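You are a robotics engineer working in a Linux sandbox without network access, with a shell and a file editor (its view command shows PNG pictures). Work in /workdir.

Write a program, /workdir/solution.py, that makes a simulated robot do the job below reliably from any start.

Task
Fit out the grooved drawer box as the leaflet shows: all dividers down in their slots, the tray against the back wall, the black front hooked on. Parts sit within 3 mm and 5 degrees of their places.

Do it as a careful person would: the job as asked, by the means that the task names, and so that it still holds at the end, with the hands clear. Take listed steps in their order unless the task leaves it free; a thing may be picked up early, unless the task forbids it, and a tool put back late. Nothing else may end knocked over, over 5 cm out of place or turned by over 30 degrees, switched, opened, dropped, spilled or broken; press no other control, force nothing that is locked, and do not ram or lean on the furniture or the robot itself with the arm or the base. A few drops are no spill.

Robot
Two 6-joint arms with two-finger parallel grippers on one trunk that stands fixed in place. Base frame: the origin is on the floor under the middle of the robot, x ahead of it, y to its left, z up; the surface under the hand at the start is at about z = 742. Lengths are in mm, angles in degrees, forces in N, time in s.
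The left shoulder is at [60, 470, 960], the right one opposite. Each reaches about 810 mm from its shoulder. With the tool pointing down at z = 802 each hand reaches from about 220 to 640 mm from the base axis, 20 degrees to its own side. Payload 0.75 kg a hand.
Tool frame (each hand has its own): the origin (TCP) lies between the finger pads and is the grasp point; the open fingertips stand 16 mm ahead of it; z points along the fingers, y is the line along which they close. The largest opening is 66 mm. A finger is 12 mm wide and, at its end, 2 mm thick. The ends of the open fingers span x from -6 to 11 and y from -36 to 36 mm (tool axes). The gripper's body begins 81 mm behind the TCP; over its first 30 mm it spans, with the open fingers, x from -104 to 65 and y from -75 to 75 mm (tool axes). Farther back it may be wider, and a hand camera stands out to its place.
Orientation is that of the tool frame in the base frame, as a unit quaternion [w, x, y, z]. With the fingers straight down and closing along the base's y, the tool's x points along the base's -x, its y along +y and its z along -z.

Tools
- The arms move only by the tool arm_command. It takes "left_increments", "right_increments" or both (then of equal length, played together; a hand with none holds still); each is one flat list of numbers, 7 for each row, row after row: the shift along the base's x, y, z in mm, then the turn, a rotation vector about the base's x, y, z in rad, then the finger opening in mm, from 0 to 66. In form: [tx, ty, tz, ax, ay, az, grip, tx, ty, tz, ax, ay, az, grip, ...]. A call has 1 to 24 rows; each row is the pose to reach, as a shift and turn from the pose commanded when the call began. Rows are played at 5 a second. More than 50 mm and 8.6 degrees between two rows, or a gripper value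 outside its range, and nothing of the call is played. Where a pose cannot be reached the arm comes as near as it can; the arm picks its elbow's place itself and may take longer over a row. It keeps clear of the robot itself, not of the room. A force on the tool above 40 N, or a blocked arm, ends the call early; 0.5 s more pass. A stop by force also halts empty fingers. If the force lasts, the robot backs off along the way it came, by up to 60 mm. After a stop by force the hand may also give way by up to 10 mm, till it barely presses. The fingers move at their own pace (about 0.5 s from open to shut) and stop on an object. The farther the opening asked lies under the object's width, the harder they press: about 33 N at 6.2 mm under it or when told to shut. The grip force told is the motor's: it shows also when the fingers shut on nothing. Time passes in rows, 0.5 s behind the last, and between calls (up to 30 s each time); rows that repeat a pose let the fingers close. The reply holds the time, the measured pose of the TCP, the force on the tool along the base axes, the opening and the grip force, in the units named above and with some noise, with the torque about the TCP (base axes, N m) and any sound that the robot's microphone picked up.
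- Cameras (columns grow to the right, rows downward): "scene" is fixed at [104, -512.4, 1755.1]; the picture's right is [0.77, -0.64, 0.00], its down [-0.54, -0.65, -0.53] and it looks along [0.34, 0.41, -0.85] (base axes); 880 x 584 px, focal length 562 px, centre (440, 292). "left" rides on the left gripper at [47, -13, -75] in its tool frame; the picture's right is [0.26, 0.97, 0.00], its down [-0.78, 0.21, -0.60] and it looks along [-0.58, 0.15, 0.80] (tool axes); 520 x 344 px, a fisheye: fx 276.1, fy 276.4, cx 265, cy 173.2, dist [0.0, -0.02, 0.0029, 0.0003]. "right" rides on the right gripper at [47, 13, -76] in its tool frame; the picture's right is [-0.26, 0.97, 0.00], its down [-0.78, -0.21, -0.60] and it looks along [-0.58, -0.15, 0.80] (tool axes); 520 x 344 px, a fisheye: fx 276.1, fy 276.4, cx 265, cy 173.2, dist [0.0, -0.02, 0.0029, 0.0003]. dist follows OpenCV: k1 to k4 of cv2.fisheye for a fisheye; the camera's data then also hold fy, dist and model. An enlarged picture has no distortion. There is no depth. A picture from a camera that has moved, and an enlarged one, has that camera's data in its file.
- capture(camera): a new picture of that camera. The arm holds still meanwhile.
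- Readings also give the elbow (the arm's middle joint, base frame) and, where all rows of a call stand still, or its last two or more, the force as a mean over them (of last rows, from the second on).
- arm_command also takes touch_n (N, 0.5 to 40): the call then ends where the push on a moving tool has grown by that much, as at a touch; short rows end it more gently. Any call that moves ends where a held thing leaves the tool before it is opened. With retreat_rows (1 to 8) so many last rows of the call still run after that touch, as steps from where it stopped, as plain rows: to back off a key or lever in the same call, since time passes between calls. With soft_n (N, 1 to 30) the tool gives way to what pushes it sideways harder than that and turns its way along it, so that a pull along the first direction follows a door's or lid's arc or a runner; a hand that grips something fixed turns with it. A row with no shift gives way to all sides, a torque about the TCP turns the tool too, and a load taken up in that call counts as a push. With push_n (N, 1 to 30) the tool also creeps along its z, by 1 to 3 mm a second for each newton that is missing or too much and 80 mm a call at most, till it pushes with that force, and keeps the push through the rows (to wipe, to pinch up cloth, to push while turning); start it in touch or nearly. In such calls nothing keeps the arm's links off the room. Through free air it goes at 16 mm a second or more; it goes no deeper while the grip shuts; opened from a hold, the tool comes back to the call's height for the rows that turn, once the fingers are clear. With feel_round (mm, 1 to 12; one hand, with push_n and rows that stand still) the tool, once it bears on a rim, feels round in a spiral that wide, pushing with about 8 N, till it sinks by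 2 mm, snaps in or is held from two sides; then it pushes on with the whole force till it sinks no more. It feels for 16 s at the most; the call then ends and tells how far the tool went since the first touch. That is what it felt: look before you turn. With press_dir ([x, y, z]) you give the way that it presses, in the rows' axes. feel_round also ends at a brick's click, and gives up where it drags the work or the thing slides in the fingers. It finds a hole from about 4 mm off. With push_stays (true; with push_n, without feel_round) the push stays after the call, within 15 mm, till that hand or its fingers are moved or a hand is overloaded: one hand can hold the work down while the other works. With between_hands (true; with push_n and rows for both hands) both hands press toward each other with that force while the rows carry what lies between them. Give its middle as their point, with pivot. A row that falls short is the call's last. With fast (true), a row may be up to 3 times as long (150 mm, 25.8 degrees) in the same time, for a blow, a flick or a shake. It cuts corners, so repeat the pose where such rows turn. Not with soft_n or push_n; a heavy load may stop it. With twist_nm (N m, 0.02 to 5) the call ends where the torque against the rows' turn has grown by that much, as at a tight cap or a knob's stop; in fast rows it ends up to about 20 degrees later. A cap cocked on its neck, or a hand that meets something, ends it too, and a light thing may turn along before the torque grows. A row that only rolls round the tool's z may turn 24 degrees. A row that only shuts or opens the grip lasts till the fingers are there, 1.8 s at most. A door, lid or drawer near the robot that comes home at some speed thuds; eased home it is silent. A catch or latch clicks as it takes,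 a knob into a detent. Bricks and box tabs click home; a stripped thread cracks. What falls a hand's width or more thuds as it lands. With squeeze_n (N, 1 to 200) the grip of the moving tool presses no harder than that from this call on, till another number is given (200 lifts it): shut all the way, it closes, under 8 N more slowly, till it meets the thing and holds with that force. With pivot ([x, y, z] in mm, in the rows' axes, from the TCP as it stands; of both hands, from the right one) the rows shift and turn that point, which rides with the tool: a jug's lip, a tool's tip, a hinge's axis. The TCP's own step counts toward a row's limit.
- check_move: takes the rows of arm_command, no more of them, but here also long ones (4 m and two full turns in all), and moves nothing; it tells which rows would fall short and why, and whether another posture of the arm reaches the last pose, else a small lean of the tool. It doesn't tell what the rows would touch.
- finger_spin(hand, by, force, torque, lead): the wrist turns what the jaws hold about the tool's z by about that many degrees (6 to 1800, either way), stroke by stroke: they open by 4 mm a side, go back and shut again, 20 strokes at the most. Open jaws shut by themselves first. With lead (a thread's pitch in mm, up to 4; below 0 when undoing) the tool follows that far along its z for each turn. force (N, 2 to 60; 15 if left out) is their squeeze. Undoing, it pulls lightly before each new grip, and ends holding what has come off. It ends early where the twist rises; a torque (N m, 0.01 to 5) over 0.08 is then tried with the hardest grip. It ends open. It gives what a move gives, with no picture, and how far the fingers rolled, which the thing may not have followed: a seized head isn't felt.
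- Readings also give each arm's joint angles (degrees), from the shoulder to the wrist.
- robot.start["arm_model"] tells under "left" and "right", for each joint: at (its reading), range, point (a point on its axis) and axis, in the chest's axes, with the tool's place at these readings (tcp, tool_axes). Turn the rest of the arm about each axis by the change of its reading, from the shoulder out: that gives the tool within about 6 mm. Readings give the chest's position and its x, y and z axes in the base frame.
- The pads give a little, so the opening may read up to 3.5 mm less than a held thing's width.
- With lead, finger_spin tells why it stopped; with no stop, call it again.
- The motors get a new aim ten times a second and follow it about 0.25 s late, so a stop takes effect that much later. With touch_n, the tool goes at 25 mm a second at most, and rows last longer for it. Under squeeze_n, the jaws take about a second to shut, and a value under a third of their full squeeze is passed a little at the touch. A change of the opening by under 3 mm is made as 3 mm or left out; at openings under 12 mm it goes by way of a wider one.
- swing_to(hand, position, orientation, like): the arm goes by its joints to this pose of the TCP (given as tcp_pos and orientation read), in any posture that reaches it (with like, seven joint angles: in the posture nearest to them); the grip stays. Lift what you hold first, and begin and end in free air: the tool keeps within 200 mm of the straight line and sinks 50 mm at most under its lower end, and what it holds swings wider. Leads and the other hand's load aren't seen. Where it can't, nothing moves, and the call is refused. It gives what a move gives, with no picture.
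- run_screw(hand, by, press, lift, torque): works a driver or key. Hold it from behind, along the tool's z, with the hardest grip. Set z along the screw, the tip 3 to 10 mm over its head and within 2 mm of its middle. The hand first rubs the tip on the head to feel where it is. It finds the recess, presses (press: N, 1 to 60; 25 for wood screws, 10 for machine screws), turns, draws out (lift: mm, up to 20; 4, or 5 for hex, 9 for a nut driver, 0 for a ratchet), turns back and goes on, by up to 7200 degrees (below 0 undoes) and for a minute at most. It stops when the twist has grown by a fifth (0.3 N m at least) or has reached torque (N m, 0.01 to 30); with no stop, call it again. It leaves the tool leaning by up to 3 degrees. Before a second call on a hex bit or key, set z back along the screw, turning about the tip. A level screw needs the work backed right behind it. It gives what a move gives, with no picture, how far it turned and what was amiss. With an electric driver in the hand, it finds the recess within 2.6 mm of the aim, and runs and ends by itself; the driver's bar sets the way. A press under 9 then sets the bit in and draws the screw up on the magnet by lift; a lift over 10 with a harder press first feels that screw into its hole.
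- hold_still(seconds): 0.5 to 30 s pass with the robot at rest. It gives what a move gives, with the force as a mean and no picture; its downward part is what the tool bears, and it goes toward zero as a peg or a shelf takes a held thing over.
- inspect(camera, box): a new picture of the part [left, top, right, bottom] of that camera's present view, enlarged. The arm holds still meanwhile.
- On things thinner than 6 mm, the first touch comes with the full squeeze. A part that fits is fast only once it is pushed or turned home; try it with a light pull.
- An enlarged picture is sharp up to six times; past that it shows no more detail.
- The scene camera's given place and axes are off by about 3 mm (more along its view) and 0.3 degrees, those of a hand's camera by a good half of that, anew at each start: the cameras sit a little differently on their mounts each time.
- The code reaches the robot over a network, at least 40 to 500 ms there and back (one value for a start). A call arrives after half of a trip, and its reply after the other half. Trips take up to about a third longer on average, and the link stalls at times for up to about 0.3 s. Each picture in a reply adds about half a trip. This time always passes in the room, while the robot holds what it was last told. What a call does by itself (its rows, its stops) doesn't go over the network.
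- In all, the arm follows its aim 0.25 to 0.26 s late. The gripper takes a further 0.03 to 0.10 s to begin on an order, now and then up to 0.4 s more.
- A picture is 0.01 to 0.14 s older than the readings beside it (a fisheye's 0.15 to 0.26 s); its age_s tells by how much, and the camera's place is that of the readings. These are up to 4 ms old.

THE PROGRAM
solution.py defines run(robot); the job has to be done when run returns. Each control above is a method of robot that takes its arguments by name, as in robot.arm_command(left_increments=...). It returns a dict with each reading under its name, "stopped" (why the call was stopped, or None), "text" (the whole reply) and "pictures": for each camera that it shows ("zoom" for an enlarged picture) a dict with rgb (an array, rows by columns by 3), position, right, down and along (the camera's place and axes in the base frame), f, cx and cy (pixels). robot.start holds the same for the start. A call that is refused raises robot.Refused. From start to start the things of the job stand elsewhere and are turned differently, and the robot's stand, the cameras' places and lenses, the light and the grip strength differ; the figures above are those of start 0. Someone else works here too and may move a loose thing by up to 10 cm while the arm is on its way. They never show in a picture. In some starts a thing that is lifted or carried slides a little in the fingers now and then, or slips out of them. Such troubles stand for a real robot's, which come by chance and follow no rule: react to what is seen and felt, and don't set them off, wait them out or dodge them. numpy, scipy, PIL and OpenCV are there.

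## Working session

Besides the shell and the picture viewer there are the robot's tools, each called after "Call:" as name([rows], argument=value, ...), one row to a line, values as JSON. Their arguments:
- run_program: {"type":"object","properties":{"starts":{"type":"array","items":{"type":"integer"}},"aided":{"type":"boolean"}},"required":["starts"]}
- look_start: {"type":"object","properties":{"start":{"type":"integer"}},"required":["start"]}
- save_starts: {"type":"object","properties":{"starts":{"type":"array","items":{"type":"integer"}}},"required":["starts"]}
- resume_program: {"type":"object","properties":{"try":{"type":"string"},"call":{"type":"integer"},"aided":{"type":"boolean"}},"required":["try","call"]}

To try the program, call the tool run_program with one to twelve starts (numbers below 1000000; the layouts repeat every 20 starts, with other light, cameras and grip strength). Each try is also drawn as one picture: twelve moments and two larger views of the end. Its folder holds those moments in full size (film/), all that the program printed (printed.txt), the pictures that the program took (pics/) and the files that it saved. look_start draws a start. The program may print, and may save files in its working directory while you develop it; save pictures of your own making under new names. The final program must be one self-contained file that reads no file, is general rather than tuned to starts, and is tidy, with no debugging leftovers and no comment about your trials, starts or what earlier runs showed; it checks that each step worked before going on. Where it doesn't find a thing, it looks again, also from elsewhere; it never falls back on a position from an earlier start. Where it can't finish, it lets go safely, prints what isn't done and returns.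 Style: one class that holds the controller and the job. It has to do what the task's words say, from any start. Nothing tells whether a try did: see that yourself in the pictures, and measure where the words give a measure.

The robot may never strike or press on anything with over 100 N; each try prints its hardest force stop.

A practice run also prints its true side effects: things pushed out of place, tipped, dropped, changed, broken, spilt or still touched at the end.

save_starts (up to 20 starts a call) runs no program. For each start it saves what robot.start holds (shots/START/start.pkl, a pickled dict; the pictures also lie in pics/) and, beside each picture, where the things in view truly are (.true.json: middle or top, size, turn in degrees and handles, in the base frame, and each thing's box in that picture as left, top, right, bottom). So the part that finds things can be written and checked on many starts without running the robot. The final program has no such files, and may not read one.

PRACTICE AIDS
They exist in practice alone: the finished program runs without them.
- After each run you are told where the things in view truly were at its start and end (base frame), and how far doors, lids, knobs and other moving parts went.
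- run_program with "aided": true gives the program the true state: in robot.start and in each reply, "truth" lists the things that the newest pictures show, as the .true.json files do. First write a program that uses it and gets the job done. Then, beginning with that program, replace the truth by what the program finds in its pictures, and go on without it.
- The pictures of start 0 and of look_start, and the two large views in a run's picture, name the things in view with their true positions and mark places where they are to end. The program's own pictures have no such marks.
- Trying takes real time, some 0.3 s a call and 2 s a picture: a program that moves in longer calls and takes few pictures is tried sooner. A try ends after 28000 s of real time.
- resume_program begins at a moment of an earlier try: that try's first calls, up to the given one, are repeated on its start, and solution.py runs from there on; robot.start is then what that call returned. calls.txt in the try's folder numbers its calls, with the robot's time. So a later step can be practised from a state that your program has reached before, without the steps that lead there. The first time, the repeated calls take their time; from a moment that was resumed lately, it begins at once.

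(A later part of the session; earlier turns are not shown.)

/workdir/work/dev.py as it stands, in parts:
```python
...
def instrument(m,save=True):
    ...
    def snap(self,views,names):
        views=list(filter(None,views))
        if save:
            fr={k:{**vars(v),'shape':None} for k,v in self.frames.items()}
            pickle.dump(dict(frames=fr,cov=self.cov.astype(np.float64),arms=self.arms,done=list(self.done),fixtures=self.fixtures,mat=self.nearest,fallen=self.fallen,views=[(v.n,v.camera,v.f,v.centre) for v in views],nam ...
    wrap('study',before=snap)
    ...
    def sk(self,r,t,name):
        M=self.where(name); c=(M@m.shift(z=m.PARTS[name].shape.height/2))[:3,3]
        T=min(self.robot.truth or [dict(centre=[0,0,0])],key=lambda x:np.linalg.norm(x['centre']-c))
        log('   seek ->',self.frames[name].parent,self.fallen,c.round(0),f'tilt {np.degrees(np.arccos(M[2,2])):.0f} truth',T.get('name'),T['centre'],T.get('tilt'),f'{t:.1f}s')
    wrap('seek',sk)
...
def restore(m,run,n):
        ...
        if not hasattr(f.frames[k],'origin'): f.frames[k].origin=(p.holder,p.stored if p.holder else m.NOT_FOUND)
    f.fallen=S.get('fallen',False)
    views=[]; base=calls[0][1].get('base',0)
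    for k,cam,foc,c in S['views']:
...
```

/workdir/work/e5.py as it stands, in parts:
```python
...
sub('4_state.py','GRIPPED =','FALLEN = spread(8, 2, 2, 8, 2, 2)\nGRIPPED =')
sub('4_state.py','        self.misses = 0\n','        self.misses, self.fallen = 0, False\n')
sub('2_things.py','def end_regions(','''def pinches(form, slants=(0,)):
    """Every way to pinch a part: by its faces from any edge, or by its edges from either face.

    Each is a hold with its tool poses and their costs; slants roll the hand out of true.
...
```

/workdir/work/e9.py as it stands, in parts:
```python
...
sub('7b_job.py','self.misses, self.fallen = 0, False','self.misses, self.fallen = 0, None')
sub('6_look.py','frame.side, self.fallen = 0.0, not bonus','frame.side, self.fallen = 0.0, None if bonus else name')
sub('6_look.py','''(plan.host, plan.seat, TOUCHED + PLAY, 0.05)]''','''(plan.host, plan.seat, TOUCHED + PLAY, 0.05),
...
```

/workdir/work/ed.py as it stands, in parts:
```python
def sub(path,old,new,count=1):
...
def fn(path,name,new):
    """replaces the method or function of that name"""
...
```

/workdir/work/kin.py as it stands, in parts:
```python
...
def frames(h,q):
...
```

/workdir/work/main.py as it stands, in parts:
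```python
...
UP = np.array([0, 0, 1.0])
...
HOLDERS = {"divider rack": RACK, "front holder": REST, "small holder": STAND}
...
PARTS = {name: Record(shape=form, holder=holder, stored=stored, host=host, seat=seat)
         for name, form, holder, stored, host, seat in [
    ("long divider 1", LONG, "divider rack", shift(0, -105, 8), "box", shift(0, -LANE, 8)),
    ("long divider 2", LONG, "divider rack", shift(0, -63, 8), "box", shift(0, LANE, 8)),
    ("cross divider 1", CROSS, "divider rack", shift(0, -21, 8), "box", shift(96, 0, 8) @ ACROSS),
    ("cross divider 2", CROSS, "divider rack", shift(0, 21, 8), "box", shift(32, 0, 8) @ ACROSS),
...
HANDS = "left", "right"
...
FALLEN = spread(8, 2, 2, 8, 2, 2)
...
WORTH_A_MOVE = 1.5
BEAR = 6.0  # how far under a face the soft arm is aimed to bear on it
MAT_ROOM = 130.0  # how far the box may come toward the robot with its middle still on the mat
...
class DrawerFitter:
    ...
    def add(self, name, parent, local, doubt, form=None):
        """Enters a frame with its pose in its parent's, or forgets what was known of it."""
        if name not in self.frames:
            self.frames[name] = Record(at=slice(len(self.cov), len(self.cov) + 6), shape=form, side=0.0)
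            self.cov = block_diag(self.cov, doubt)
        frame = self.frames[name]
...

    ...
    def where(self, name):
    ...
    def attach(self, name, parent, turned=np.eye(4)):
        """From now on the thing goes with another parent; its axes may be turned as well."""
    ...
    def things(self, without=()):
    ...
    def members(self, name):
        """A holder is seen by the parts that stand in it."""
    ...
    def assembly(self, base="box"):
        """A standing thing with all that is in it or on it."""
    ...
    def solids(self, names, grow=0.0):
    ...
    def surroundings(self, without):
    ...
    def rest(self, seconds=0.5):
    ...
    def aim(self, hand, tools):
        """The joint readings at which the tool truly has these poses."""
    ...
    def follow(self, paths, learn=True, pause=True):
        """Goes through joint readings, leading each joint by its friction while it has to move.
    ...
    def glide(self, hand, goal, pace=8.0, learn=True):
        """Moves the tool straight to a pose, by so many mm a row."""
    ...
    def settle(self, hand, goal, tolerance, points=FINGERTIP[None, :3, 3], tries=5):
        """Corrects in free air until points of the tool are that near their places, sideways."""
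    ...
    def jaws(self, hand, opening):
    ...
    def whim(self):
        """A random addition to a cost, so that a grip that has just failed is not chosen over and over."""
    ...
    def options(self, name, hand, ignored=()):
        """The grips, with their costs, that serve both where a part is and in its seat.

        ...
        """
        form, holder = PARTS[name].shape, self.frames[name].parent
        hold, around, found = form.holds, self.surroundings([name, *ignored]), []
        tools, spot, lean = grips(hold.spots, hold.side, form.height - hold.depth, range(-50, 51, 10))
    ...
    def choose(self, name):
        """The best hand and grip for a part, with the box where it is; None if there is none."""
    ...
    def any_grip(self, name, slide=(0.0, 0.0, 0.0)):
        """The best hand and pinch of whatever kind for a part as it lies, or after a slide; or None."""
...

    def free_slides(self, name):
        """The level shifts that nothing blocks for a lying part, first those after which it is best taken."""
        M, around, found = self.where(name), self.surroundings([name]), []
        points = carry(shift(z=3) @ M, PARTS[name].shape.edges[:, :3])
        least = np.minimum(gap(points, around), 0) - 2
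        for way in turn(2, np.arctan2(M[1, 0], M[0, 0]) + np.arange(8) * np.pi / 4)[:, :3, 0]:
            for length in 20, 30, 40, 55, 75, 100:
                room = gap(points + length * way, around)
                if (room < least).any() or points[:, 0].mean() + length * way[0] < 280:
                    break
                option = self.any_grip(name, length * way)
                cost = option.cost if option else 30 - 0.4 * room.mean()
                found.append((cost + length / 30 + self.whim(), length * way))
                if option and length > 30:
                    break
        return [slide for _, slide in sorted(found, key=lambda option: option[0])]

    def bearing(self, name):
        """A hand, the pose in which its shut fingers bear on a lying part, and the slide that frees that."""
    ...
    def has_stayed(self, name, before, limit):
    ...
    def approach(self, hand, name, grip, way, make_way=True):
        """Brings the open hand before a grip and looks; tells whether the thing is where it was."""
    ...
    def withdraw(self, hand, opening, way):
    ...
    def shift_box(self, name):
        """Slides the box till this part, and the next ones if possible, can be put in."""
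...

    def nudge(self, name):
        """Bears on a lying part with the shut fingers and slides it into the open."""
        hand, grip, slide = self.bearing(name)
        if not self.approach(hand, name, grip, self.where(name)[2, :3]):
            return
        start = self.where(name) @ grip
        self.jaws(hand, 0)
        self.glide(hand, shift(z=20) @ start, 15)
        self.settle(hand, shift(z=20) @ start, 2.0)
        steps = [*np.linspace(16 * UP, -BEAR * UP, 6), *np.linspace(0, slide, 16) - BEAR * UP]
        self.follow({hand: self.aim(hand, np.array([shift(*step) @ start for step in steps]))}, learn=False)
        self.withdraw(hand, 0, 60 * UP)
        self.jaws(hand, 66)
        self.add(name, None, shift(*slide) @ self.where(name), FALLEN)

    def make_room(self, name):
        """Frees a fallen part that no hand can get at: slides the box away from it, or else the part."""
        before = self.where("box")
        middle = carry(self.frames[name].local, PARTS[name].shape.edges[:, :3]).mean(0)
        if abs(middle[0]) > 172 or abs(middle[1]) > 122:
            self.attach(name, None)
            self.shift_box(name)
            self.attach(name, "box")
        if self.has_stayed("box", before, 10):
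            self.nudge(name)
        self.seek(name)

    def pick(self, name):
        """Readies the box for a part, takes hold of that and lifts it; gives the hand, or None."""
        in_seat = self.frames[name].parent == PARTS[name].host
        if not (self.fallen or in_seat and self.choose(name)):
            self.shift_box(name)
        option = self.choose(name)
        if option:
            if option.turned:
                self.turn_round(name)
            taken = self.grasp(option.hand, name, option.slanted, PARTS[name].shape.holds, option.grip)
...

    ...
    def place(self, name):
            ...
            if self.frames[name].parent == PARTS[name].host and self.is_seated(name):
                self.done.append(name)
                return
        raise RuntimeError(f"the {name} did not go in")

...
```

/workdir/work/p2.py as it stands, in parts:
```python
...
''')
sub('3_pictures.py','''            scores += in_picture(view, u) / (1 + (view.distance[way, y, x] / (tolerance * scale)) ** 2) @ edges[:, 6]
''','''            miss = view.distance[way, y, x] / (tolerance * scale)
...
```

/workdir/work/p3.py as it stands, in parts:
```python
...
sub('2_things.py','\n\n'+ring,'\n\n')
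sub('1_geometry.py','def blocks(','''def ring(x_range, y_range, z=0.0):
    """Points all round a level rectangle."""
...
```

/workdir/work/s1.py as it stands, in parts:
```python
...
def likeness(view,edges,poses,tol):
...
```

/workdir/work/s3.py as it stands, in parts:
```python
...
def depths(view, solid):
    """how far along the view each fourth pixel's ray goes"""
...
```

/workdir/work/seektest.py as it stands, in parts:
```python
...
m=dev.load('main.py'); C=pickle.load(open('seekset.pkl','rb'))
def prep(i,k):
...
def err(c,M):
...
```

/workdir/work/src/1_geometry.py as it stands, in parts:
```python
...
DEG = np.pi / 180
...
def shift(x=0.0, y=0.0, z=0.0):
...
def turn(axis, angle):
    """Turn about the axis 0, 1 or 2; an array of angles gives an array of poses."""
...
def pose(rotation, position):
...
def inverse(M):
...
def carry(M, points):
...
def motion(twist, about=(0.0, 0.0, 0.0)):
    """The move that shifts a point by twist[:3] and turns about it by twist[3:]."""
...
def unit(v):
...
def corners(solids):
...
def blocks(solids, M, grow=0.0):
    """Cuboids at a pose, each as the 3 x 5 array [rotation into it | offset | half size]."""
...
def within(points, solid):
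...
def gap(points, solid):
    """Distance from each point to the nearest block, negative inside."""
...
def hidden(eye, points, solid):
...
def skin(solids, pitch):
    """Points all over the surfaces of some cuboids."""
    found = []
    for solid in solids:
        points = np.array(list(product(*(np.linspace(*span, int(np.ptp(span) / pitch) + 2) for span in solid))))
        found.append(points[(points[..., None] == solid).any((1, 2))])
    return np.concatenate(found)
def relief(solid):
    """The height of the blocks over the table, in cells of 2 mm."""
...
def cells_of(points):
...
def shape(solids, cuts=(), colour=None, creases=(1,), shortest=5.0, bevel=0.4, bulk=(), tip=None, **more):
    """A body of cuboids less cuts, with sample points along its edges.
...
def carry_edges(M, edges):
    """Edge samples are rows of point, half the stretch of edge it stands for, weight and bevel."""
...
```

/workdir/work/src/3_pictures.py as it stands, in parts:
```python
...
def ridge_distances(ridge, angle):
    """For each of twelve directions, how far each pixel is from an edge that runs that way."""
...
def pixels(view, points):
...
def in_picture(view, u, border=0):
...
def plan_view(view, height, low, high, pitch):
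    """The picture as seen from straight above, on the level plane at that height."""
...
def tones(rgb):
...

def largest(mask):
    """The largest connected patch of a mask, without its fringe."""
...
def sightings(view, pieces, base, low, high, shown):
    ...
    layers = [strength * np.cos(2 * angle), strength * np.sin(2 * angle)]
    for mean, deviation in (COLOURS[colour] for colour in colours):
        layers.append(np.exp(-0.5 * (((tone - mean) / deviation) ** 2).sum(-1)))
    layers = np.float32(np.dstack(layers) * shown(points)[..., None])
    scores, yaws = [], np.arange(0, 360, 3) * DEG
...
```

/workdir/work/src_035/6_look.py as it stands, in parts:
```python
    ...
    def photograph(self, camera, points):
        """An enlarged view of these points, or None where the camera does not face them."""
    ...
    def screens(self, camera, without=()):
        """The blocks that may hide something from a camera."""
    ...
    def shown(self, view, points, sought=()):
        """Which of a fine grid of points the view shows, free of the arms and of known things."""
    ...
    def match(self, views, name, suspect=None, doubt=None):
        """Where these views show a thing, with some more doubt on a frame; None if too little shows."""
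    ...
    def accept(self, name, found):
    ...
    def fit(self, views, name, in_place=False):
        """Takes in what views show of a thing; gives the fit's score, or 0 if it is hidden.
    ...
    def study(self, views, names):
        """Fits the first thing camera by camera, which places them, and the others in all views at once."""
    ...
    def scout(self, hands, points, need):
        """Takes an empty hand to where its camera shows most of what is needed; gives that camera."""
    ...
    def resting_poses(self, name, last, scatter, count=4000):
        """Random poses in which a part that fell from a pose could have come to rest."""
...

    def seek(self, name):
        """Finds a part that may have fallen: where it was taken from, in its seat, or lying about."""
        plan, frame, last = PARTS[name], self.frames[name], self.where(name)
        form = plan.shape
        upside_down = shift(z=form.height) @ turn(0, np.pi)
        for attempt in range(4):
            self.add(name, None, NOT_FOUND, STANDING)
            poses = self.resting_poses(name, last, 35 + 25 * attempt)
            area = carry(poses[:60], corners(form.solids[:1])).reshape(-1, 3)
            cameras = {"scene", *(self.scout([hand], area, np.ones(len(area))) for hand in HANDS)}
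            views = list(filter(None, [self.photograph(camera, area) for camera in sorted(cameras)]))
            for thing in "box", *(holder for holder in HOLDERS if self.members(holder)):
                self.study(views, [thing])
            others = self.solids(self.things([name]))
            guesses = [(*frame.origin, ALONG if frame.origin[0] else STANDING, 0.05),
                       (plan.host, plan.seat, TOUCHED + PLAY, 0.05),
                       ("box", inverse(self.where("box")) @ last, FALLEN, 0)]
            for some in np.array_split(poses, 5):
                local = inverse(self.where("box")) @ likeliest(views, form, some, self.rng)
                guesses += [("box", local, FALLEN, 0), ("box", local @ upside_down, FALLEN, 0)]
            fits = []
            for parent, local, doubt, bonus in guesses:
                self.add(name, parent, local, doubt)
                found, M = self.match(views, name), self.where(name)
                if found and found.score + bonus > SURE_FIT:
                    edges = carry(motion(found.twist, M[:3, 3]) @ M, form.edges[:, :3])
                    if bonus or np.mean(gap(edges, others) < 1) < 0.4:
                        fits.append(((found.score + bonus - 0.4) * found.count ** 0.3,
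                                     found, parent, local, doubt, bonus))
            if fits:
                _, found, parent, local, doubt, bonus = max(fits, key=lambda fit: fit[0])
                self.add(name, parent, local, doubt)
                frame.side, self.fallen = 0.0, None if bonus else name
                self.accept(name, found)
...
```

```bash
cd /workdir/work; for f in s3.py s5.py s6.py seektest.py seekset.py; do echo "### $f"; cat $f; done
```

```text
### s3.py
import sys,time,numpy as np,cv2,dev
from seektest import *
from main import *
def depths(view, solid):
    """how far along the view each fourth pixel's ray goes"""
    x,y=np.meshgrid(*(np.arange(2,n+2,4) for n in view.size))
    rays=np.float32(np.dstack([(x-view.centre[0])/view.f,(y-view.centre[1])/view.f,np.ones_like(x)])@view.pose[:3,:3].T)
    depth=np.full(x.shape,5000,np.float32)
    for block in solid:
        way=rays@np.float32(block[:,:3].T)+1e-9; eye=block[:,:3]@view.pose[:3,3]+block[:,3]
        a,b=np.float32(-block[:,4]-eye)/way,np.float32(block[:,4]-eye)/way
        enter,leave=np.minimum(a,b).max(-1),np.maximum(a,b).min(-1)
        depth=np.where((leave>enter)&(leave>0),np.minimum(depth,enter),depth)
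    return depth
def novel(f,view,name,distance):
    view.pose=f.where(view.camera); known=f.things([name])
    edges=np.concatenate([carry_edges(f.where(t),f.frames[t].shape.edges) for t in known])
    edges=edges[in_picture(view,pixels(view,edges[:,:3]),-20)&(carry(inverse(view.pose),edges[:,:3])[:,2]>50)]
    edges=edges[~hidden(view.pose[:3,3],edges[:,:3],f.solids(known,-0.3))]
    ridge=np.uint8(view.ridge); scale=view.f/distance
    lines=np.int32(np.rint(pixels(view,edges[:,None,:3]+edges[:,None,3:6]*[[-1.3],[1.3]])))
    cv2.polylines(ridge,list(lines),False,0,int(OPT.get('w',2.5)*scale)+2)
    view.fresh=ridge_distances(ridge>0,view.angle); view.scale=scale; view.ridge2=ridge
    view.depth=depths(view,f.screens(view.camera,[name]))
    view.chance={}
def likeliest2(views, form, poses, rng, keep=4):
    edges, middle = np.float32(form.edges[::1 + len(form.edges) // 100]), shift(z=form.height / 2)
    length = form.solids[:, 0].max(); scores=np.zeros(0)
    for k, tolerance in enumerate(np.geomspace(5, 1, 10)):
        if k:
            steps = (rng.normal(size=(1200, 6)) * rng.random((1200, 1)) * tolerance
                     * [3, 1, 1, 3 / form.height, 1 / length, 1 / length])
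            moves=np.tile(np.eye(4),(1200,1,1)); moves[:,:3,:3]=Rotation.from_rotvec(steps[:,3:]).as_matrix(); moves[:,:3,3]=steps[:,:3]
            poses = np.concatenate([poses, poses[rng.integers(len(poses), size=1200)] @ middle @ moves @ inverse(middle)])
        scores = np.zeros(len(poses))
        for view in views:
            local=np.float32(inverse(view.pose)@poses)
            p=carry(local,edges[:,:3]); q=carry(local,edges[:,:3]+edges[:,3:6])
            u=p[...,:2]/p[...,2:]; along=q[...,:2]/q[...,2:]-u; u=u*np.float32(view.f)+np.float32(view.centre)
            way = np.rint(np.arctan2(along[..., 0], -along[..., 1]) / (np.pi / 12)).astype(int) % 12
            x, y = np.moveaxis(np.clip(np.rint(u), 0, view.size - 1).astype(int), -1, 0)
            miss = view.fresh[way, y, x] / (tolerance * view.scale)
            hit=1/(1+miss**2)
            if OPT.get('c',0):
                if k not in view.chance:
                    small=1/(1+(view.fresh[:,2::4,2::4]/(tolerance*view.scale))**2)
                    view.chance[k]=np.stack([cv2.blur(s,(int(OPT.get('r',60)*view.scale/4)|1,)*2) for s in small])
                ch=view.chance[k]; hit=hit-OPT['c']*ch[way,np.minimum(y//4,ch.shape[1]-1),np.minimum(x//4,ch.shape[2]-1)]
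            free=in_picture(view,u)
            if OPT.get('d',1): free&=p[...,2]<view.depth[y//4,x//4]+6
            scores += free*(hit-OPT.get('b',0)) @ edges[:, 6]
        order=np.argsort(-scores)[:2000]; poses=poses[order]
        cell=np.rint(carry(poses,np.array([[0,0,form.height/2]]))[:,0]/OPT.get('g',25)).astype(int)
        _,group=np.unique(cell,axis=0,return_inverse=True); rank=np.zeros(len(poses),int); seen={}
        for i,g in enumerate(group): rank[i]=seen[g]=seen.get(g,-1)+1
        poses=poses[rank<(max(1,int(20*0.75**k)) if k<9 else 1)][:int(300*0.75**k) if k<9 else keep]
    return poses
def resting2(self,name,last,scatter,count):
    form, rng = PARTS[name].shape, self.rng
    solid=self.solids(self.things([name])); floor = relief(solid[solid[:,:,4].max(1)>20])
    middle = shift(z=form.height / 2); length=form.solids[:,0].max()
    points = np.float32(carry(inverse(middle), skin(form.solids,14)))
    floor=cv2.dilate(floor,np.ones((3,3)))
    spots = (last @ middle)[:2, 3] + rng.normal(0, scatter, (count, 2)) * rng.uniform(0.2,1.2,(count, 1))
    heading = turn(2, np.arctan2(last[1, 0], last[0, 0]) + rng.normal(0, 1.5*scatter / length, count) * rng.random(count)**2)
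    heading[:, :2, 3] = spots
    angles=np.c_[np.zeros(count),rng.integers(-2,2,count)*np.pi/2]; height=np.full(count,np.inf)
    loose=rng.random(count)<0.7
    for step in 0, 20, 15, 15, 10, 7, 5, 3, 2, 1:
        trial = angles + rng.normal(0, step * DEG, (count,2))*np.c_[np.ones(count),2*loose]*(rng.random((count,2))<0.7)
        at = carry(np.float32(heading @ turn(1, trial[:,0]) @ turn(0,trial[:,1])), points)
        z = (floor[cells_of(at)] - at[..., 2]).max(1)
        angles, height = np.where((z < height)[:,None], trial, angles), np.minimum(z, height)
    heading[:, 2, 3] = height
    return heading @ turn(1, angles[:,0]) @ turn(0,angles[:,1]) @ inverse(middle)
OPT={a.split("=")[0]:float(a.split("=")[1]) for a in sys.argv[1:] if a.count("=")==1 and "/" not in a}
if __name__=='__main__':
  ids=[a for a in sys.argv[1:] if '=' not in a] or [f'{i}.0' for i in range(len(C)) if i not in (12,25)]
  good=0
  for a in ids:
    i,k=map(int,a.split('.')); c,f,views=prep(i,k); name=c['name']; form=m.PARTS[name].shape; f.rng=np.random.default_rng(int(OPT.get('s',0)))
    t=time.time(); poses=resting2(f,name,c['last'],45+25*k,int(OPT.get('n',6000))); t1=time.time()
    for v in views: novel(f,v,name,np.linalg.norm(poses[:,:3,3].mean(0)-f.where(v.camera)[:3,3]))
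    t2=time.time(); best=likeliest2(views,form,poses,f.rng); t3=time.time(); out=[]
    ud=m.shift(z=form.height)@m.turn(0,np.pi); others=f.solids(f.things([name]))
    for j,M in enumerate(best):
        for N in M,M@ud:
            f.add(name,None,N,m.FALLEN); r=f.match(views,name)
            if r:
                N=m.motion(r.twist,N[:3,3])@N
                if np.mean(gap(carry(N,form.edges[:,:3]),others)<1)<.4: out.append(((r.score-.4)*r.count**.3,j,r.score,r.count,*err(c,N)))
    out.sort(reverse=True); ok=bool(out) and out[0][2]>.55 and out[0][4]<16; good+=ok
    print(a,name,c['truth']['tilt'],'OK ' if ok else 'BAD',['#%d %.2f n%d e%.0f t%.0f'%o[1:] for o in out[:3]],'%.1f %.1f %.1f %.1f'%(t1-t,t2-t1,t3-t2,time.time()-t3),flush=True)
  print(good,len(ids))
### s5.py
from s3 import *
from mont import mont
ims=[]
def table_tone(f,v,name):
    x,y=np.meshgrid(np.arange(260,740,8.),np.arange(-680,680,8.)); P=np.dstack([x,y,0*x+TABLE]).reshape(-1,3)
    u=pixels(v,P); ok=in_picture(v,u); ok[ok]=~hidden(v.pose[:3,3],P[ok],f.screens(v.camera,[name])); u=u[ok].astype(int)
    return np.median(tones(np.float32(v.rgb[u[:,1],u[:,0]])),0)
if __name__=='__main__':
  for a in [a for a in sys.argv[1:] if '=' not in a]:
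    i,k=map(int,a.split('.')); c,f,views=prep(i,k); name=c['name']; form=m.PARTS[name].shape
    for v in views:
        v.pose=f.where(v.camera); t=tones(cv2.GaussianBlur(np.float32(v.rgb),(0,0),1.5))-table_tone(f,v,name); mean,sd=COLOURS[form.colour]
        like=np.exp(-.5*(((t-mean)/sd)**2).sum(-1)); bg=np.exp(-.5*((t/[.3,.04,.05])**2).sum(-1))
        e=like/(like+bg+.03)
        im=np.uint8(np.dstack([e*255,v.rgb[...,1]*.5,v.rgb[...,1]*.5])); s=330/max(im.shape[:2]); ims.append(cv2.resize(im,None,fx=s,fy=s,interpolation=cv2.INTER_AREA))
    ims+=[np.zeros((10,10,3),np.uint8)]*(3-len(views))
  mont(ims,'v.png',6)
### s6.py
import sys,time,numpy as np,cv2,dev
from s3 import *
from s5 import table_tone
import s3
def colour(f,v,name):
    form=PARTS[name].shape; mean,sd=COLOURS[form.colour]
    t=tones(cv2.resize(np.float32(v.rgb),v.depth.shape[::-1],interpolation=cv2.INTER_AREA))-table_tone(f,v,name)
    like=np.exp(-.5*(((t-mean)/np.multiply(sd,[OPT.get('bw',1.6),1.2,1.2]))**2).sum(-1)); bg=np.exp(-.5*((t/[.4,.04,.05])**2).sum(-1))
    e=like/(like+bg+.05); q=OPT.get('q',.3); e=(1-q)*e+q*like**.4
    same=depths(v,f.solids([n for n in f.things([name]) if f.frames[n].shape.colour==form.colour],2))
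    v.tint=np.where(same<5000,0,e-OPT.get('e',.35))
def likeliest3(views, form, poses, rng, solid, keep=4):
    half=np.array([*form.solids[0,:2,1],form.height/2]); middle=shift(z=half[2]); poses=poses@middle
    rows=[]
    for a in range(3):
        count=int(np.sqrt(half[a])*0.9)
        for s,t,c in product((-1,1),(-1,1),(np.arange(count)+.5)/count*2-1):
            rows.append([np.roll([c,s,t],a)*half,np.roll([1/count,0,0],a)*half,np.roll([0,s,0],a),np.roll([0,0,t],a)])
    P,S,N1,N2=np.float32(rows).transpose(1,0,2)
    inner=np.float32(rng.uniform(-.9,.9,(40,3))*half); faces=half.prod()/half; faces/=faces.max()
    def rate(poses,k,tolerance):
        scores = np.zeros(len(poses))
        for view in views:
            local=np.float32(inverse(view.pose)@poses)
            eye=-(local[:,None,:3,3]@local[:,:3,:3])[:,0]
            rim=(eye@N1.T>(P*N1).sum(1))^(eye@N2.T>(P*N2).sum(1))
            p=carry(local,np.concatenate([P,P+S,inner])); u=p[...,:2]/p[...,2:]*np.float32(view.f)+np.float32(view.centre)
            x, y = np.moveaxis(np.clip(np.rint(u), 0, view.size - 1).astype(int), -1, 0)
            free=in_picture(view,u)&(p[...,2]<view.depth[y//4,x//4]+6)
            n=len(P); along=u[:,n:2*n]-u[:,:n]
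            way = np.rint(np.arctan2(along[..., 0], -along[..., 1]) / (np.pi / 12)).astype(int) % 12
            hit=1/(1+(view.fresh[way, y[:,:n], x[:,:n]] / (tolerance * view.scale))**2)
            if k not in view.chance:
                small=1/(1+(view.fresh[:,2::4,2::4]/(tolerance*view.scale))**2)
                view.chance[k]=np.stack([cv2.blur(s,(int(OPT.get('r',60)*view.scale/4)|1,)*2) for s in small])
            ch=view.chance[k]; hit=hit-OPT.get('c',1)*ch[way,np.minimum(y[:,:n]//4,ch.shape[1]-1),np.minimum(x[:,:n]//4,ch.shape[2]-1)]-OPT.get('b',0)
            w=(np.hypot(along[...,0],along[...,1])/view.scale)**OPT.get('p',.5)
            scores += (free[:,:n]*rim*hit*w).sum(1)/((np.abs(S).sum(1)**OPT.get('p',.5)).sum()/2)
            scores += OPT.get('l',.7)*(np.abs(unit(eye))@faces)*(free*view.tint[y//4,x//4])[:,2*n:].mean(1)
        return scores
    for k, tolerance in enumerate(np.geomspace(OPT.get('t0',7), OPT.get('t1',1.5), 12)):
        if k:
            steps = (rng.normal(size=(1200, 6)) * rng.random((1200, 1)) * tolerance * [3, 1, 1, 1.5 / half[1:].max(), 1 / half[0], 1 / half[0]])*(rng.random((1200,6))<OPT.get('m',.6))
            moves=np.tile(np.eye(4),(1200,1,1)); moves[:,:3,:3]=Rotation.from_rotvec(steps[:,3:]).as_matrix(); moves[:,:3,3]=steps[:,:3]
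            poses = np.concatenate([poses, poses[rng.integers(len(poses), size=1200)] @ moves])
        sc=rate(poses,k,tolerance); order=np.argsort(-sc)[:500]; poses=poses[order]; sc=sc[order]
        room=gap(np.float32(carry(poses,P)),np.float32(solid))
        sc-=OPT.get('ph',.05)*(np.maximum(-room.min(1)-3,0)+np.maximum(room.min(1)-5,0))
        poses=poses[np.argsort(-sc)]
        cell=np.rint(poses[:,:3,3]/OPT.get('g',25)).astype(int)
        _,group=np.unique(cell,axis=0,return_inverse=True); rank=np.zeros(len(poses),int); seen={}
        for i,g in enumerate(group): rank[i]=seen[g]=seen.get(g,-1)+1
        poses=poses[rank<(max(2,int(20*0.8**k)) if k<11 else 1)][:int(300*0.8**k) if k<11 else keep]
    return poses@inverse(middle)
def variants(form):
    ud=shift(z=form.height)@turn(0,np.pi)
    return [np.eye(4),ud]+([HALF_TURN,HALF_TURN@ud] if form.sided else [])
if __name__=='__main__':
  ids=[a for a in sys.argv[1:] if '=' not in a] or [f'{i}.0' for i in range(len(C)) if i not in (12,25)]
  good=0
  for a in ids:
    i,k=map(int,a.split('.')); c,f,views=prep(i,k); name=c['name']; form=m.PARTS[name].shape; f.rng=np.random.default_rng(int(OPT.get('s',0)))
    t=time.time(); poses=resting2(f,name,c['last'],45+25*k,int(OPT.get('n',6000))); t1=time.time()
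    for v in views: novel(f,v,name,np.linalg.norm(poses[:,:3,3].mean(0)-f.where(v.camera)[:3,3])); colour(f,v,name)
    t2=time.time(); best=likeliest3(views,form,poses,f.rng,f.surroundings([name])); t3=time.time(); out=[]
    others=f.solids(f.things([name]))
    for j,M in enumerate(best):
        for V in variants(form):
            N=M@V; f.add(name,None,N,m.FALLEN); r=f.match(views,name)
            if r:
                N=m.motion(r.twist,N[:3,3])@N
                room=gap(carry(N,form.edges[:,:3]),others)
                if np.mean(room<1)<.4 and gap(carry(N,form.edges[:,:3]),f.surroundings([name])).min()>-6: out.append(((r.score-.4)*r.count**.3,j,r.score,r.count,*err(c,N)))
    out.sort(reverse=True); ok=bool(out) and out[0][2]>.55 and out[0][4]<16; good+=ok
    print(a,name,c['truth']['tilt'],'OK ' if ok else 'BAD','e%.0f t%.0f'%err(c,best[0]),['#%d %.2f n%d e%.0f t%.0f'%o[1:] for o in out[:3]],'%.1f %.1f %.1f %.1f'%(t1-t,t2-t1,t3-t2,time.time()-t3),flush=True)
  print(good,len(ids))
### seektest.py
import sys,pickle,numpy as np,dev,time
m=dev.load('main.py'); C=pickle.load(open('seekset.pkl','rb'))
def prep(i,k):
    c=C[i]; f,views,_=dev.restore(m,c['run'],c['snaps'][k]); f.rest=lambda *a:None
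    for thing in "box", *(h for h in m.HOLDERS if f.members(h)): f.study(views,[thing])
    return c,f,views
def err(c,M):
    form=m.PARTS[c['name']].shape; P=m.carry(M,m.corners(form.solids)); L=m.corners(form.solids); mid=m.carry(M,((L.min(0)+L.max(0))/2)[None])[0]
    return np.linalg.norm(mid-c['truth']['centre']),np.degrees(np.arccos(np.clip(M[2,2],-1,1)))
if __name__=='__main__':
  for a in sys.argv[1:]:
    i,k=map(int,a.split('.')); c,f,views=prep(i,k); name=c['name']; form=m.PARTS[name].shape
    poses=f.resting_poses(name,c['last'],35+25*k); print(a,name,c['truth']['centre'],c['truth']['tilt'])
    ud=m.shift(z=form.height)@m.turn(0,np.pi)
    for some in np.array_split(poses,5):
        M=m.likeliest(views,form,some,f.rng); out=[]
        for N in M,M@ud:
            f.add(name,None,N,m.FALLEN); r=f.match(views,name)
            if r: N=m.motion(r.twist,N[:3,3])@N; out.append('%.2f n%d err %.0f tilt %.0f'%(r.score,r.count,*err(c,N)))
        print('   ',out)
### seekset.py
"""collects the seeks after drops: run, part, snapshots of each attempt, last pose, truth"""
import glob,re,os,pickle,numpy as np,tape,dev
from scipy.spatial.transform import Rotation
m=dev.load('main.py'); out=[]
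KIND={'long':'long divider','cross':'cross divider','short':'short divider','tray d':'tray divider','tray':'top tray','front':'hook-on drawer front'}
for run in sorted(glob.glob('/workdir/runs/029_*')+glob.glob('/workdir/runs/035_*')+glob.glob('/workdir/runs/03[7-9]_*')+glob.glob('/workdir/runs/04*')):
    if not os.path.exists(run+'/log.txt'): continue
    L=open(run+'/log.txt').read().split('\n'); calls=tape.pickles(run+'/calls.pkl')
    if calls[0][1].get('base'): continue
    snaps=sorted(int(re.search(r's(\d+)',os.path.basename(p))[1]) for p in glob.glob(run+'/fits/s*.pkl'))
    for i,l in enumerate(L):
        g=re.match(r'\[(\d+) t\d+\] seek (.*)',l)
        if not g: continue
        n,name=int(g[1]),g[2]
        hand=next((h for h in m.HANDS for k in (n-2,n-3) if isinstance(calls[k][2],dict) and calls[k][2].get(h+'_opening',9)<2),None)
        if hand is None or any('nudge' in x for x in L[max(0,i-12):i]): continue
        end=next((k for k in range(i+1,len(L)) if 'seek ->' in L[k] or re.match(r'\[\d+ t\d+\] (seek|place|pick)',L[k])),len(L))
        ns=sorted({int(x) for x in re.findall(r'#(\d+)',' '.join(L[i:end]))}); ss=[s for s in snaps if s in ns]
        k=next(k for k in (n-2,n-3) if calls[k][2].get(hand+'_opening',9)<2)
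        tool=m.DrawerFitter.read_tool(calls[k][2],hand); form=m.PARTS[name].shape; tip=(tool@m.FINGERTIP)[:3,3]
        last=m.shift(*tip)@m.turn(2,np.arctan2(-tool[0,1],tool[1,1]))@m.shift(0,-form.holds.side,form.holds.depth-form.height)
        kind=next(v for a,v in KIND.items() if name.startswith(a))
        f,_,_=dev.restore(m,os.path.basename(run),ss[0]); known=[(f.where(p)@m.shift(z=form.height/2))[:3,3] for p in m.PARTS if p!=name and m.PARTS[p].shape is form]
        T=[t for c in calls[ss[0]:ss[-1]+3] if isinstance(c[2],dict) for t in c[2].get('truth') or [] if t['name']==kind and all(np.linalg.norm(t['centre']-x)>14 for x in known)]
        out.append(dict(run=os.path.basename(run),name=name,snaps=ss,last=last,truth=T[0] if T else None))
        print(len(out)-1,out[-1]['run'],name,ss,'last',tip.round(0),'truth',T and (T[0]['centre'],T[0]['yaw'],T[0]['tilt']),T and np.hypot(*(T[0]['centre']-tip)[:2]).round(0))
pickle.dump(out,open('seekset.pkl','wb'))
```

```bash
cd /workdir/work; cat ed.py; cat > e10.py <<'EOF'
from ed import *
sub('1_geometry.py','''        points = np.array(list(product(*(np.linspace(*span, int(np.ptp(span) / pitch) + 2) for span in solid))))
''','''        ticks = [np.linspace(*span, int(np.ptp(span) / pitch) + 2) for span in solid]
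        points = np.array(list(product(*ticks)))
''')
fn('3_pictures.py','likeliest','''def depths(view, solid):
    """How far ahead the ray of each fourth pixel meets one of these blocks."""
    u = np.dstack(np.meshgrid(*(np.arange(2, size + 2, 4) for size in view.size)))
    rays = np.dstack([(u - view.centre) / view.f, np.ones(u.shape[:2])]) @ view.pose[:3, :3].T
    depth = np.full(u.shape[:2], np.inf)
    for block, eye in zip(solid, within(view.pose[:3, 3], solid)):
        way = rays @ block[:, :3].T + 1e-9
        a, b = (-block[:, 4] - eye) / way, (block[:, 4] - eye) / way
        enter, leave = np.minimum(a, b).max(-1), np.maximum(a, b).min(-1)
        depth = np.where((leave > enter) & (leave > 0), np.minimum(depth, enter), depth)
    return depth


def slab(form, rng):
    """A shape as one cuboid about its middle: samples on its edges, with their faces, and inside it."""
    half, rows = np.array([*form.solids[0, :2, 1], form.height / 2]), []
    for a, count in enumerate(np.int32(0.9 * np.sqrt(half))):
        for s, t, at in product((-1, 1), (-1, 1), (2 * np.arange(count) + 1) / count - 1):
            rows.append(np.roll([[at, s, t], [1 / count, 0, 0], [0, s, 0], [0, 0, t]], a, 1))
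    points, stretch, *faces = np.float32(rows).transpose(1, 0, 2)
    samples = np.concatenate([points, points + stretch, rng.uniform(-0.9, 0.9, (40, 3))]) * half
    return Record(half=half, points=np.float32(points * half), faces=faces, samples=np.float32(samples),
                  girth=np.sqrt(np.abs(stretch) @ half).sum() / 2)


def support(view, body, poses, tolerance):
    """How well a view's unexplained edges and colour bear out a slab's outline and area at each pose."""
    local, n = np.float32(inverse(view.pose) @ poses), len(body.points)
    eye = -(local[:, None, :3, 3] @ local[:, :3, :3])[:, 0]
    rim = np.logical_xor(*(eye @ face.T > (body.points * face).sum(1) for face in body.faces))
    p = carry(local, body.samples)
    u = p[..., :2] / p[..., 2:] * np.float32(view.f) + np.float32(view.centre)
    x, y = np.moveaxis(np.clip(np.rint(u), 0, view.size - 1).astype(int), -1, 0)
    free = in_picture(view, u) & (p[..., 2] < view.depth[y // 4, x // 4] + 6)
    across, down = np.moveaxis(u[:, n:2 * n] - u[:, :n], -1, 0) / view.scale
    way = np.rint(np.arctan2(across, -down) / (np.pi / 12)).astype(int) % 12
    hit = 1 / (1 + (view.fresh[way, y[:, :n], x[:, :n]] / (tolerance * view.scale)) ** 2) - 0.3
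    outline = (free[:, :n] * rim * hit * np.hypot(across, down) ** 0.5).sum(1) / body.girth
    area = np.abs(unit(eye)) @ (body.half.min() / body.half)
    return outline + 0.7 * area * (free * view.tint[y // 4, x // 4])[:, 2 * n:].mean(1)


def likeliest(views, form, poses, solid, rng):
    """Breeds from many poses of a shape a few, in different places, that the views bear out best.

    A pose should touch the blocks around it, but not sink into them.
    """
    body, middle = slab(form, rng), shift(z=form.height / 2)
    strides = np.array([3, 1, 1, 1.5 / body.half[1:].max(), 1 / body.half[0], 1 / body.half[0]])
    poses = poses @ middle
    for k, tolerance in enumerate(np.geomspace(7, 1.5, 12)):
        if k:
            steps = rng.normal(size=(1200, 6)) * rng.random((1200, 1)) * (rng.random((1200, 6)) < 0.6)
            steps *= tolerance * strides
            moves = np.tile(np.eye(4), (len(steps), 1, 1))
            moves[:, :3, :3], moves[:, :3, 3] = Rotation.from_rotvec(steps[:, 3:]).as_matrix(), steps[:, :3]
            poses = np.concatenate([poses, poses[rng.integers(len(poses), size=len(moves))] @ moves])
        scores = sum((support(view, body, poses, tolerance) for view in views), np.zeros(len(poses)))
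        best = np.argsort(-scores)[:500]
        room = gap(np.float32(carry(poses[best], body.points)), np.float32(solid)).min(1)
        poses = poses[best[np.argsort(0.05 * np.maximum(np.abs(room - 1) - 4, 0) - scores[best])]]
        cells = np.rint(poses[:, :3, 3] / 25)
        ranks = np.tril((cells[:, None] == cells).all(-1), -1).sum(1)
        poses, ranks = (a[ranks < max(2, 20 * 0.8 ** k)][:int(300 * 0.8 ** k)] for a in (poses, ranks))
    return poses[ranks == 0][:3] @ inverse(middle)
''')
fn('6_look.py','resting_poses','''    def resting_poses(self, name, last, scatter, count=6000):
        """Random poses in which a part that fell from a pose could have come to rest."""
        form, rng, solid = PARTS[name].shape, self.rng, self.solids(self.things([name]))
        floor = cv2.dilate(relief(solid[solid[:, :, 4].max(1) > 20]), np.ones((3, 3)))
        middle = shift(z=form.height / 2)
        points = np.float32(carry(inverse(middle), skin(form.solids, 14)))
        swerve = rng.normal(0, 1.5 * scatter / form.solids[:, 0].max(), count) * rng.random(count) ** 2
        poses = turn(2, np.arctan2(last[1, 0], last[0, 0]) + swerve)
        poses[:, :2, 3] = ((last @ middle)[:2, 3]
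                           + rng.normal(0, scatter, (count, 2)) * rng.uniform(0.2, 1.2, (count, 1)))
        angles = np.c_[np.zeros(count), rng.integers(-2, 2, count) * np.pi / 2]
        free, height = np.c_[np.ones(count), 2 * (rng.random(count) < 0.7)], np.full(count, np.inf)
        for step in 0, 20, 15, 15, 10, 7, 5, 3, 2, 1:
            trial = angles + rng.normal(0, step * DEG, (count, 2)) * free * (rng.random((count, 2)) < 0.7)
            at = carry(np.float32(poses @ turn(1, trial[:, 0]) @ turn(0, trial[:, 1])), points)
            z = (floor[cells_of(at)] - at[..., 2]).max(1)
            angles, height = np.where((z < height)[:, None], trial, angles), np.minimum(z, height)
        poses[:, 2, 3] = height
        return poses @ turn(1, angles[:, 0]) @ turn(0, angles[:, 1]) @ inverse(middle)

    def sift(self, view, name, near):
        """Adds to a view the edges that no known thing explains, and where it has a lost part's colour."""
        view.pose, known = self.where(view.camera), self.things([name])
        view.scale = view.f / np.linalg.norm(near - view.pose[:3, 3])
        view.depth = depths(view, self.screens(view.camera, [name]))
        edges = np.concatenate([carry_edges(self.where(thing), self.frames[thing].shape.edges)
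                                for thing in known])
        edges = edges[in_picture(view, pixels(view, edges[:, :3]), -20)]
        edges = edges[~hidden(view.pose[:3, 3], edges[:, :3], self.solids(known, -0.3))]
        lines = np.int32(np.rint(pixels(view, edges[:, None, :3] + edges[:, None, 3:6] * [[-1.3], [1.3]])))
        ridge = cv2.polylines(np.uint8(view.ridge), list(lines), False, 0, int(2.5 * view.scale) + 2)
        view.fresh = ridge_distances(ridge > 0, view.angle)
        points, rgb = plan_view(view, TABLE, SEARCH_GRID[0], SEARCH_GRID[-1], 6.0)
        table = tones(rgb)[self.shown(view, points, [name])]
        tone = tones(cv2.resize(np.float32(view.rgb), view.depth.shape[::-1], interpolation=cv2.INTER_AREA))
        tone -= np.median(table if len(table) else tone.reshape(-1, 3), 0)
        colour = PARTS[name].shape.colour
        like = likeness(tone, COLOURS[colour][0], np.multiply(COLOURS[colour][1], (2.3, 1.2, 1.2)))
        tint = 0.7 * like / (like + likeness(tone, 0, (0.4, 0.04, 0.05)) + 0.05) + 0.3 * like ** 0.4 - 0.35
        alike = self.solids([thing for thing in known if self.frames[thing].shape.colour == colour], 2)
        view.tint = tint * np.isinf(depths(view, alike))

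    def guesses(self, views, name, last, scatter):
        """Poses in which the views may show a part that fell, each either way up and round."""
        form, solid = PARTS[name].shape, self.surroundings([name])
        for view in views:
            self.sift(view, name, last[:3, 3])
        flips = [np.eye(4), shift(z=form.height) @ turn(0, np.pi)]
        flips += [HALF_TURN @ flip for flip in flips if form.sided]
        found = []
        for _ in range(5):
            for M in likeliest(views, form, self.resting_poses(name, last, scatter), solid, self.rng):
                found.append(M)
        return [last] + [M @ flip for M in found for flip in flips]
''')
fn('6_look.py','seek','''    def seek(self, name):
        """Finds a part that may have fallen: where it was taken from, in its seat, or lying about."""
        plan, frame, last = PARTS[name], self.frames[name], self.where(name)
        for attempt in range(4):
            self.add(name, None, NOT_FOUND, STANDING)
            scatter = 45 + 20 * attempt
            area = carry(self.resting_poses(name, last, 0.6 * scatter, 60), corners(plan.shape.solids[:1]))
            area = area.reshape(-1, 3)
            cameras = {"scene", *(self.scout([hand], area, np.ones(len(area))) for hand in HANDS)}
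            views = list(filter(None, [self.photograph(camera, area) for camera in sorted(cameras)]))
            for thing in "box", *(holder for holder in HOLDERS if self.members(holder)):
                self.study(views, [thing])
            places = [(*frame.origin, ALONG if frame.origin[0] else STANDING, 0.05),
                      (plan.host, plan.seat, TOUCHED + PLAY, 0.05)]
            places += [("box", inverse(self.where("box")) @ M, FALLEN, 0)
                       for M in self.guesses(views, name, last, scatter)]
            solid, fits = self.surroundings([name]), []
            for parent, local, doubt, bonus in places:
                self.add(name, parent, local, doubt)
                found, M = self.match(views, name), self.where(name)
                if found and found.score + bonus > SURE_FIT - 0.03 * attempt:
                    room = gap(carry(motion(found.twist, M[:3, 3]) @ M, plan.shape.edges[:, :3]), solid)
                    if bonus or room.min() > -6 and np.mean(room < 1) < 0.6:
                        fits.append(((found.score + bonus - POOR_FIT) * found.count ** 0.3,
                                     found, parent, local, doubt, bonus))
            if fits:
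                _, found, parent, local, doubt, bonus = max(fits, key=lambda fit: fit[0])
                self.add(name, parent, local, doubt)
                frame.side, frame.fallen = 0.0, not bonus
                self.accept(name, found)
                return
        raise RuntimeError(f"the {name} fell and was not found again")
''')
sub('3_pictures.py','''def largest(mask):''','''def likeness(tone, mean, deviation):
    return np.exp(-0.5 * (((tone - mean) / deviation) ** 2).sum(-1))


def largest(mask):''')
sub('3_pictures.py','''    for mean, deviation in (COLOURS[colour] for colour in colours):
        layers.append(np.exp(-0.5 * (((tone - mean) / deviation) ** 2).sum(-1)))
''','''    layers += [likeness(tone, *COLOURS[colour]) for colour in colours]
''')
EOF
python3 e10.py; grep -n "fallen" src/*
```

```text
def sub(path,old,new,count=1):
    path='/workdir/work/src/'+path
    s=open(path).read(); assert old in s,(path,old); open(path,'w').write(s.replace(old,new,count))
def fn(path,name,new):
    """replaces the method or function of that name"""
    import re
    path='/workdir/work/src/'+path; s=open(path).read()
    m=re.search(r'^( *)def '+name+r'\(.*?(?=^\1(?:def |# ---|@|class )|^(?:def |class |# ---)|\Z)',s,re.M|re.S); assert m,name
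    old=m.group(0); tail=old[len(old.rstrip('\n')):]
    open(path,'w').write(s.replace(old,new.strip('\n')+tail if new else ''))
src/4_state.py:33:        self.misses, self.fallen = 0, None
src/6_look.py:383:        """Finds a part that may have fallen: where it was taken from, in its seat, or lying about."""
src/6_look.py:410:                frame.side, frame.fallen = 0.0, not bonus
src/7a_plan.py:11:        Where there is little room beside its holder, the hand comes slanted. A fallen part that
src/7a_plan.py:26:            elif holder is None and name == self.fallen:
src/7a_plan.py:65:                    cost += ((np.maximum(90 - outside, 0) / 12) ** 2 if name == self.fallen else
src/7b_job.py:48:        if frame.parent not in HANDS and not self.fallen:
src/7b_job.py:52:        self.loosen(name, GRIPPED * (4 if self.fallen else 1))
src/7b_job.py:109:        """Frees a fallen part that no hand can get at: slides the box away from it, or else the part."""
src/7b_job.py:123:        if not (self.fallen or in_seat and self.choose(name)):
src/7b_job.py:130:        elif self.fallen:
src/7b_job.py:137:        if self.fallen or np.abs(self.ends(name)[:, :2]).max() > 25:
src/7b_job.py:161:            if self.options(name, hand) and not self.fallen:
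src/7b_job.py:332:        self.misses, self.fallen = 0, None
```

```bash
cd /workdir/work; cat > e11.py <<'EOF'
from ed import *
sub('4_state.py','self.misses, self.fallen = 0, None','self.misses = 0')
sub('4_state.py','''            self.frames[name] = Record(at=slice(len(self.cov), len(self.cov) + 6), shape=form, side=0.0)
''','''            at = slice(len(self.cov), len(self.cov) + 6)
            self.frames[name] = Record(at=at, shape=form, side=0.0, fallen=False)
''')
sub('4_state.py','BEAR = 6.0 ','BEAR = 11.0 ')
sub('7a_plan.py','''        form, holder = PARTS[name].shape, self.frames[name].parent
''','''        form, holder, fallen = PARTS[name].shape, self.frames[name].parent, self.frames[name].fallen
''')
sub('7a_plan.py','elif holder is None and name == self.fallen:','elif holder is None and fallen:')
sub('7a_plan.py','if name == self.fallen else','if self.frames[name].fallen else')
sub('7b_job.py','not in HANDS and not self.fallen:','not in HANDS and not frame.fallen:')
sub('7b_job.py','(4 if self.fallen else 1)','(4 if frame.fallen else 1)')
sub('7b_job.py','''        in_seat = self.frames[name].parent == PARTS[name].host
        if not (self.fallen or in_seat and self.choose(name)):''','''        in_seat, fallen = self.frames[name].parent == PARTS[name].host, self.frames[name].fallen
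        if not (fallen or in_seat and self.choose(name)):''')
sub('7b_job.py','elif self.fallen:','elif fallen:')
sub('7b_job.py','if self.fallen or np.abs','if fallen or np.abs')
sub('7b_job.py','and not self.fallen:','and not self.frames[name].fallen:')
sub('7b_job.py','''        self.misses, self.fallen = 0, None
        for attempt in range(12):''','''        self.misses = 0
        if self.frames[name].fallen:
            self.seek(name)
        for attempt in range(14):''')
sub('7b_job.py','''                self.done.append(name)
''','''                self.done.append(name)
                self.frames[name].fallen = False
''')
fn('7a_plan.py','free_slides','''    def free_slides(self, name):
        """The level shifts that nothing blocks for a lying part, first those after which it is best taken."""
        M, around, found = self.where(name), self.surroundings([name]), []
        points = carry(shift(z=3) @ M, PARTS[name].shape.edges[:, :3])
        least = np.minimum(gap(points, around), 0) - 2
        for way in turn(2, np.arctan2(M[1, 0], M[0, 0]) + np.arange(8) * np.pi / 4)[:, :3, 0]:
            for length in range(4, 81, 4):
                room = gap(points + length * way, around)
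                if (room < least).any() or points[:, 0].mean() + length * way[0] < 280:
                    break
                if length in (24, 44, 80):
                    option = self.any_grip(name, length * way)
                    cost = option.cost if option else 30 - 0.4 * room.mean()
                    found.append((cost + length / 30 + self.whim(), length * way))
                    if option and length > 30:
                        break
        return [slide for _, slide in sorted(found, key=lambda option: option[0])]
''')
fn('7b_job.py','nudge','''    def nudge(self, name):
        """Bears on a lying part with the shut fingers and slides it into the open."""
        hand, grip, slide = self.bearing(name)
        if not self.approach(hand, name, grip, self.where(name)[2, :3]):
            return
        start = self.where(name) @ grip
        self.jaws(hand, 0)
        self.glide(hand, shift(z=20) @ start, 15)
        self.settle(hand, shift(z=20) @ start, 2.0)
        steps = [*np.linspace(16 * UP, -BEAR * UP, 7),
                 *np.linspace(0, slide + 6 * unit(slide), 16) - BEAR * UP]
        self.follow({hand: self.aim(hand, np.array([shift(*step) @ start for step in steps]))}, learn=False)
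        self.withdraw(hand, 0, 60 * UP)
        self.jaws(hand, 66)
        self.add(name, None, shift(*slide) @ self.where(name), FALLEN)
        self.misses += 1
''')
fn('7b_job.py','make_room','''    def make_room(self, name):
        """Frees a fallen part that no hand can get at.

        The box is slid away from it, or its twin takes its turn and leaves the holder, or it is nudged.
        """
        before, frames = self.where("box"), self.frames
        middle = carry(frames[name].local, PARTS[name].shape.edges[:, :3]).mean(0)
        outside = abs(middle[0]) > 172 or abs(middle[1]) > 122
        if outside:
            self.attach(name, None)
            self.shift_box(name)
        if self.has_stayed("box", before, 10):
            for twin in self.things([name]) if outside else ():
                if (frames[twin].shape is frames[name].shape and frames[twin].parent in HOLDERS
                        and any(self.options(twin, hand, self.assembly()) for hand in HANDS)):
                    frames[name], frames[twin] = frames[twin], frames[name]
                    return
            self.attach(name, "box")
            self.nudge(name)
        self.seek(name)
''')
EOF
python3 e11.py; sed -i 's/fallen=self.fallen,//; s/self.frames\[name\].parent,self.fallen,/self.frames[name].parent,self.frames[name].fallen,/' dev.py
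python3 - <<'EOF'
s=open('/workdir/work/dev.py').read()
s=s.replace("""    f.fallen=S.get('fallen',False)
""","""    for k,v in f.frames.items():
        if not hasattr(v,'fallen'): v.fallen=S.get('fallen')==k
""")
open('/workdir/work/dev.py','w').write(s)
EOF
python3 dev.py; python3 unused.py; awk 'length>110{print FILENAME": "FNR}' src/*
cat > s10.py <<'EOF'
"""the ported search on the recorded drops"""
import sys,time,numpy as np
from seektest import *
from main import *
OPT={a.split("=")[0]:float(a.split("=")[1]) for a in sys.argv[1:] if a.count("=")==1}
ids=[a for a in sys.argv[1:] if '=' not in a] or [f'{i}.0' for i in range(len(C)) if i not in (12,25)]
if 'half' in OPT: ids=ids[int(OPT['half'])::2]
good=0
for a in ids:
    i,k=map(int,a.split('.')); c,f,views=prep(i,k); name=c['name']; form=m.PARTS[name].shape; f.rng=np.random.default_rng(int(OPT.get('s',0)))
    t=time.time(); G=f.guesses(views,name,c['last'],45+20*k); t1=time.time(); out=[]; solid=f.surroundings([name])
    for j,N in enumerate(G):
        f.add(name,None,N,m.FALLEN); r=f.match(views,name)
        if r:
            N=m.motion(r.twist,N[:3,3])@N; room=gap(carry(N,form.edges[:,:3]),solid)
            if room.min()>-6 and np.mean(room<1)<.6: out.append(((r.score-.4)*r.count**.3,j,r.score,r.count,*err(c,N)))
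    out.sort(reverse=True); ok=bool(out) and out[0][2]>.55-.03*k and out[0][4]<16; good+=ok
    print(a,name,c['truth']['tilt'],'OK ' if ok else 'BAD',['#%d %.2f n%d e%.0f t%.0f'%o[1:] for o in out[:3]],'%.1f %.1f'%(t1-t,time.time()-t1),flush=True)
print(good,len(ids))
EOF
export OMP_NUM_THREADS=1 OPENBLAS_NUM_THREADS=1; timeout 200 python3 s10.py 0.0 1.0 31.0
```

```text
unused ['run', '__init__']
0.0 long divider 1 90 OK  ['#21 0.59 n317 e2 t90', '#27 0.58 n328 e2 t90', '#7 0.59 n315 e2 t90'] 18.9 2.2
1.0 long divider 2 90 OK  ['#9 0.74 n295 e2 t90', '#11 0.70 n316 e2 t90', '#27 0.69 n314 e2 t90'] 15.0 2.5
31.0 long divider 1 132 OK  ['#10 0.57 n299 e11 t161', '#8 0.55 n296 e11 t161', '#25 0.52 n326 e13 t19'] 15.5 2.5
3 3
```

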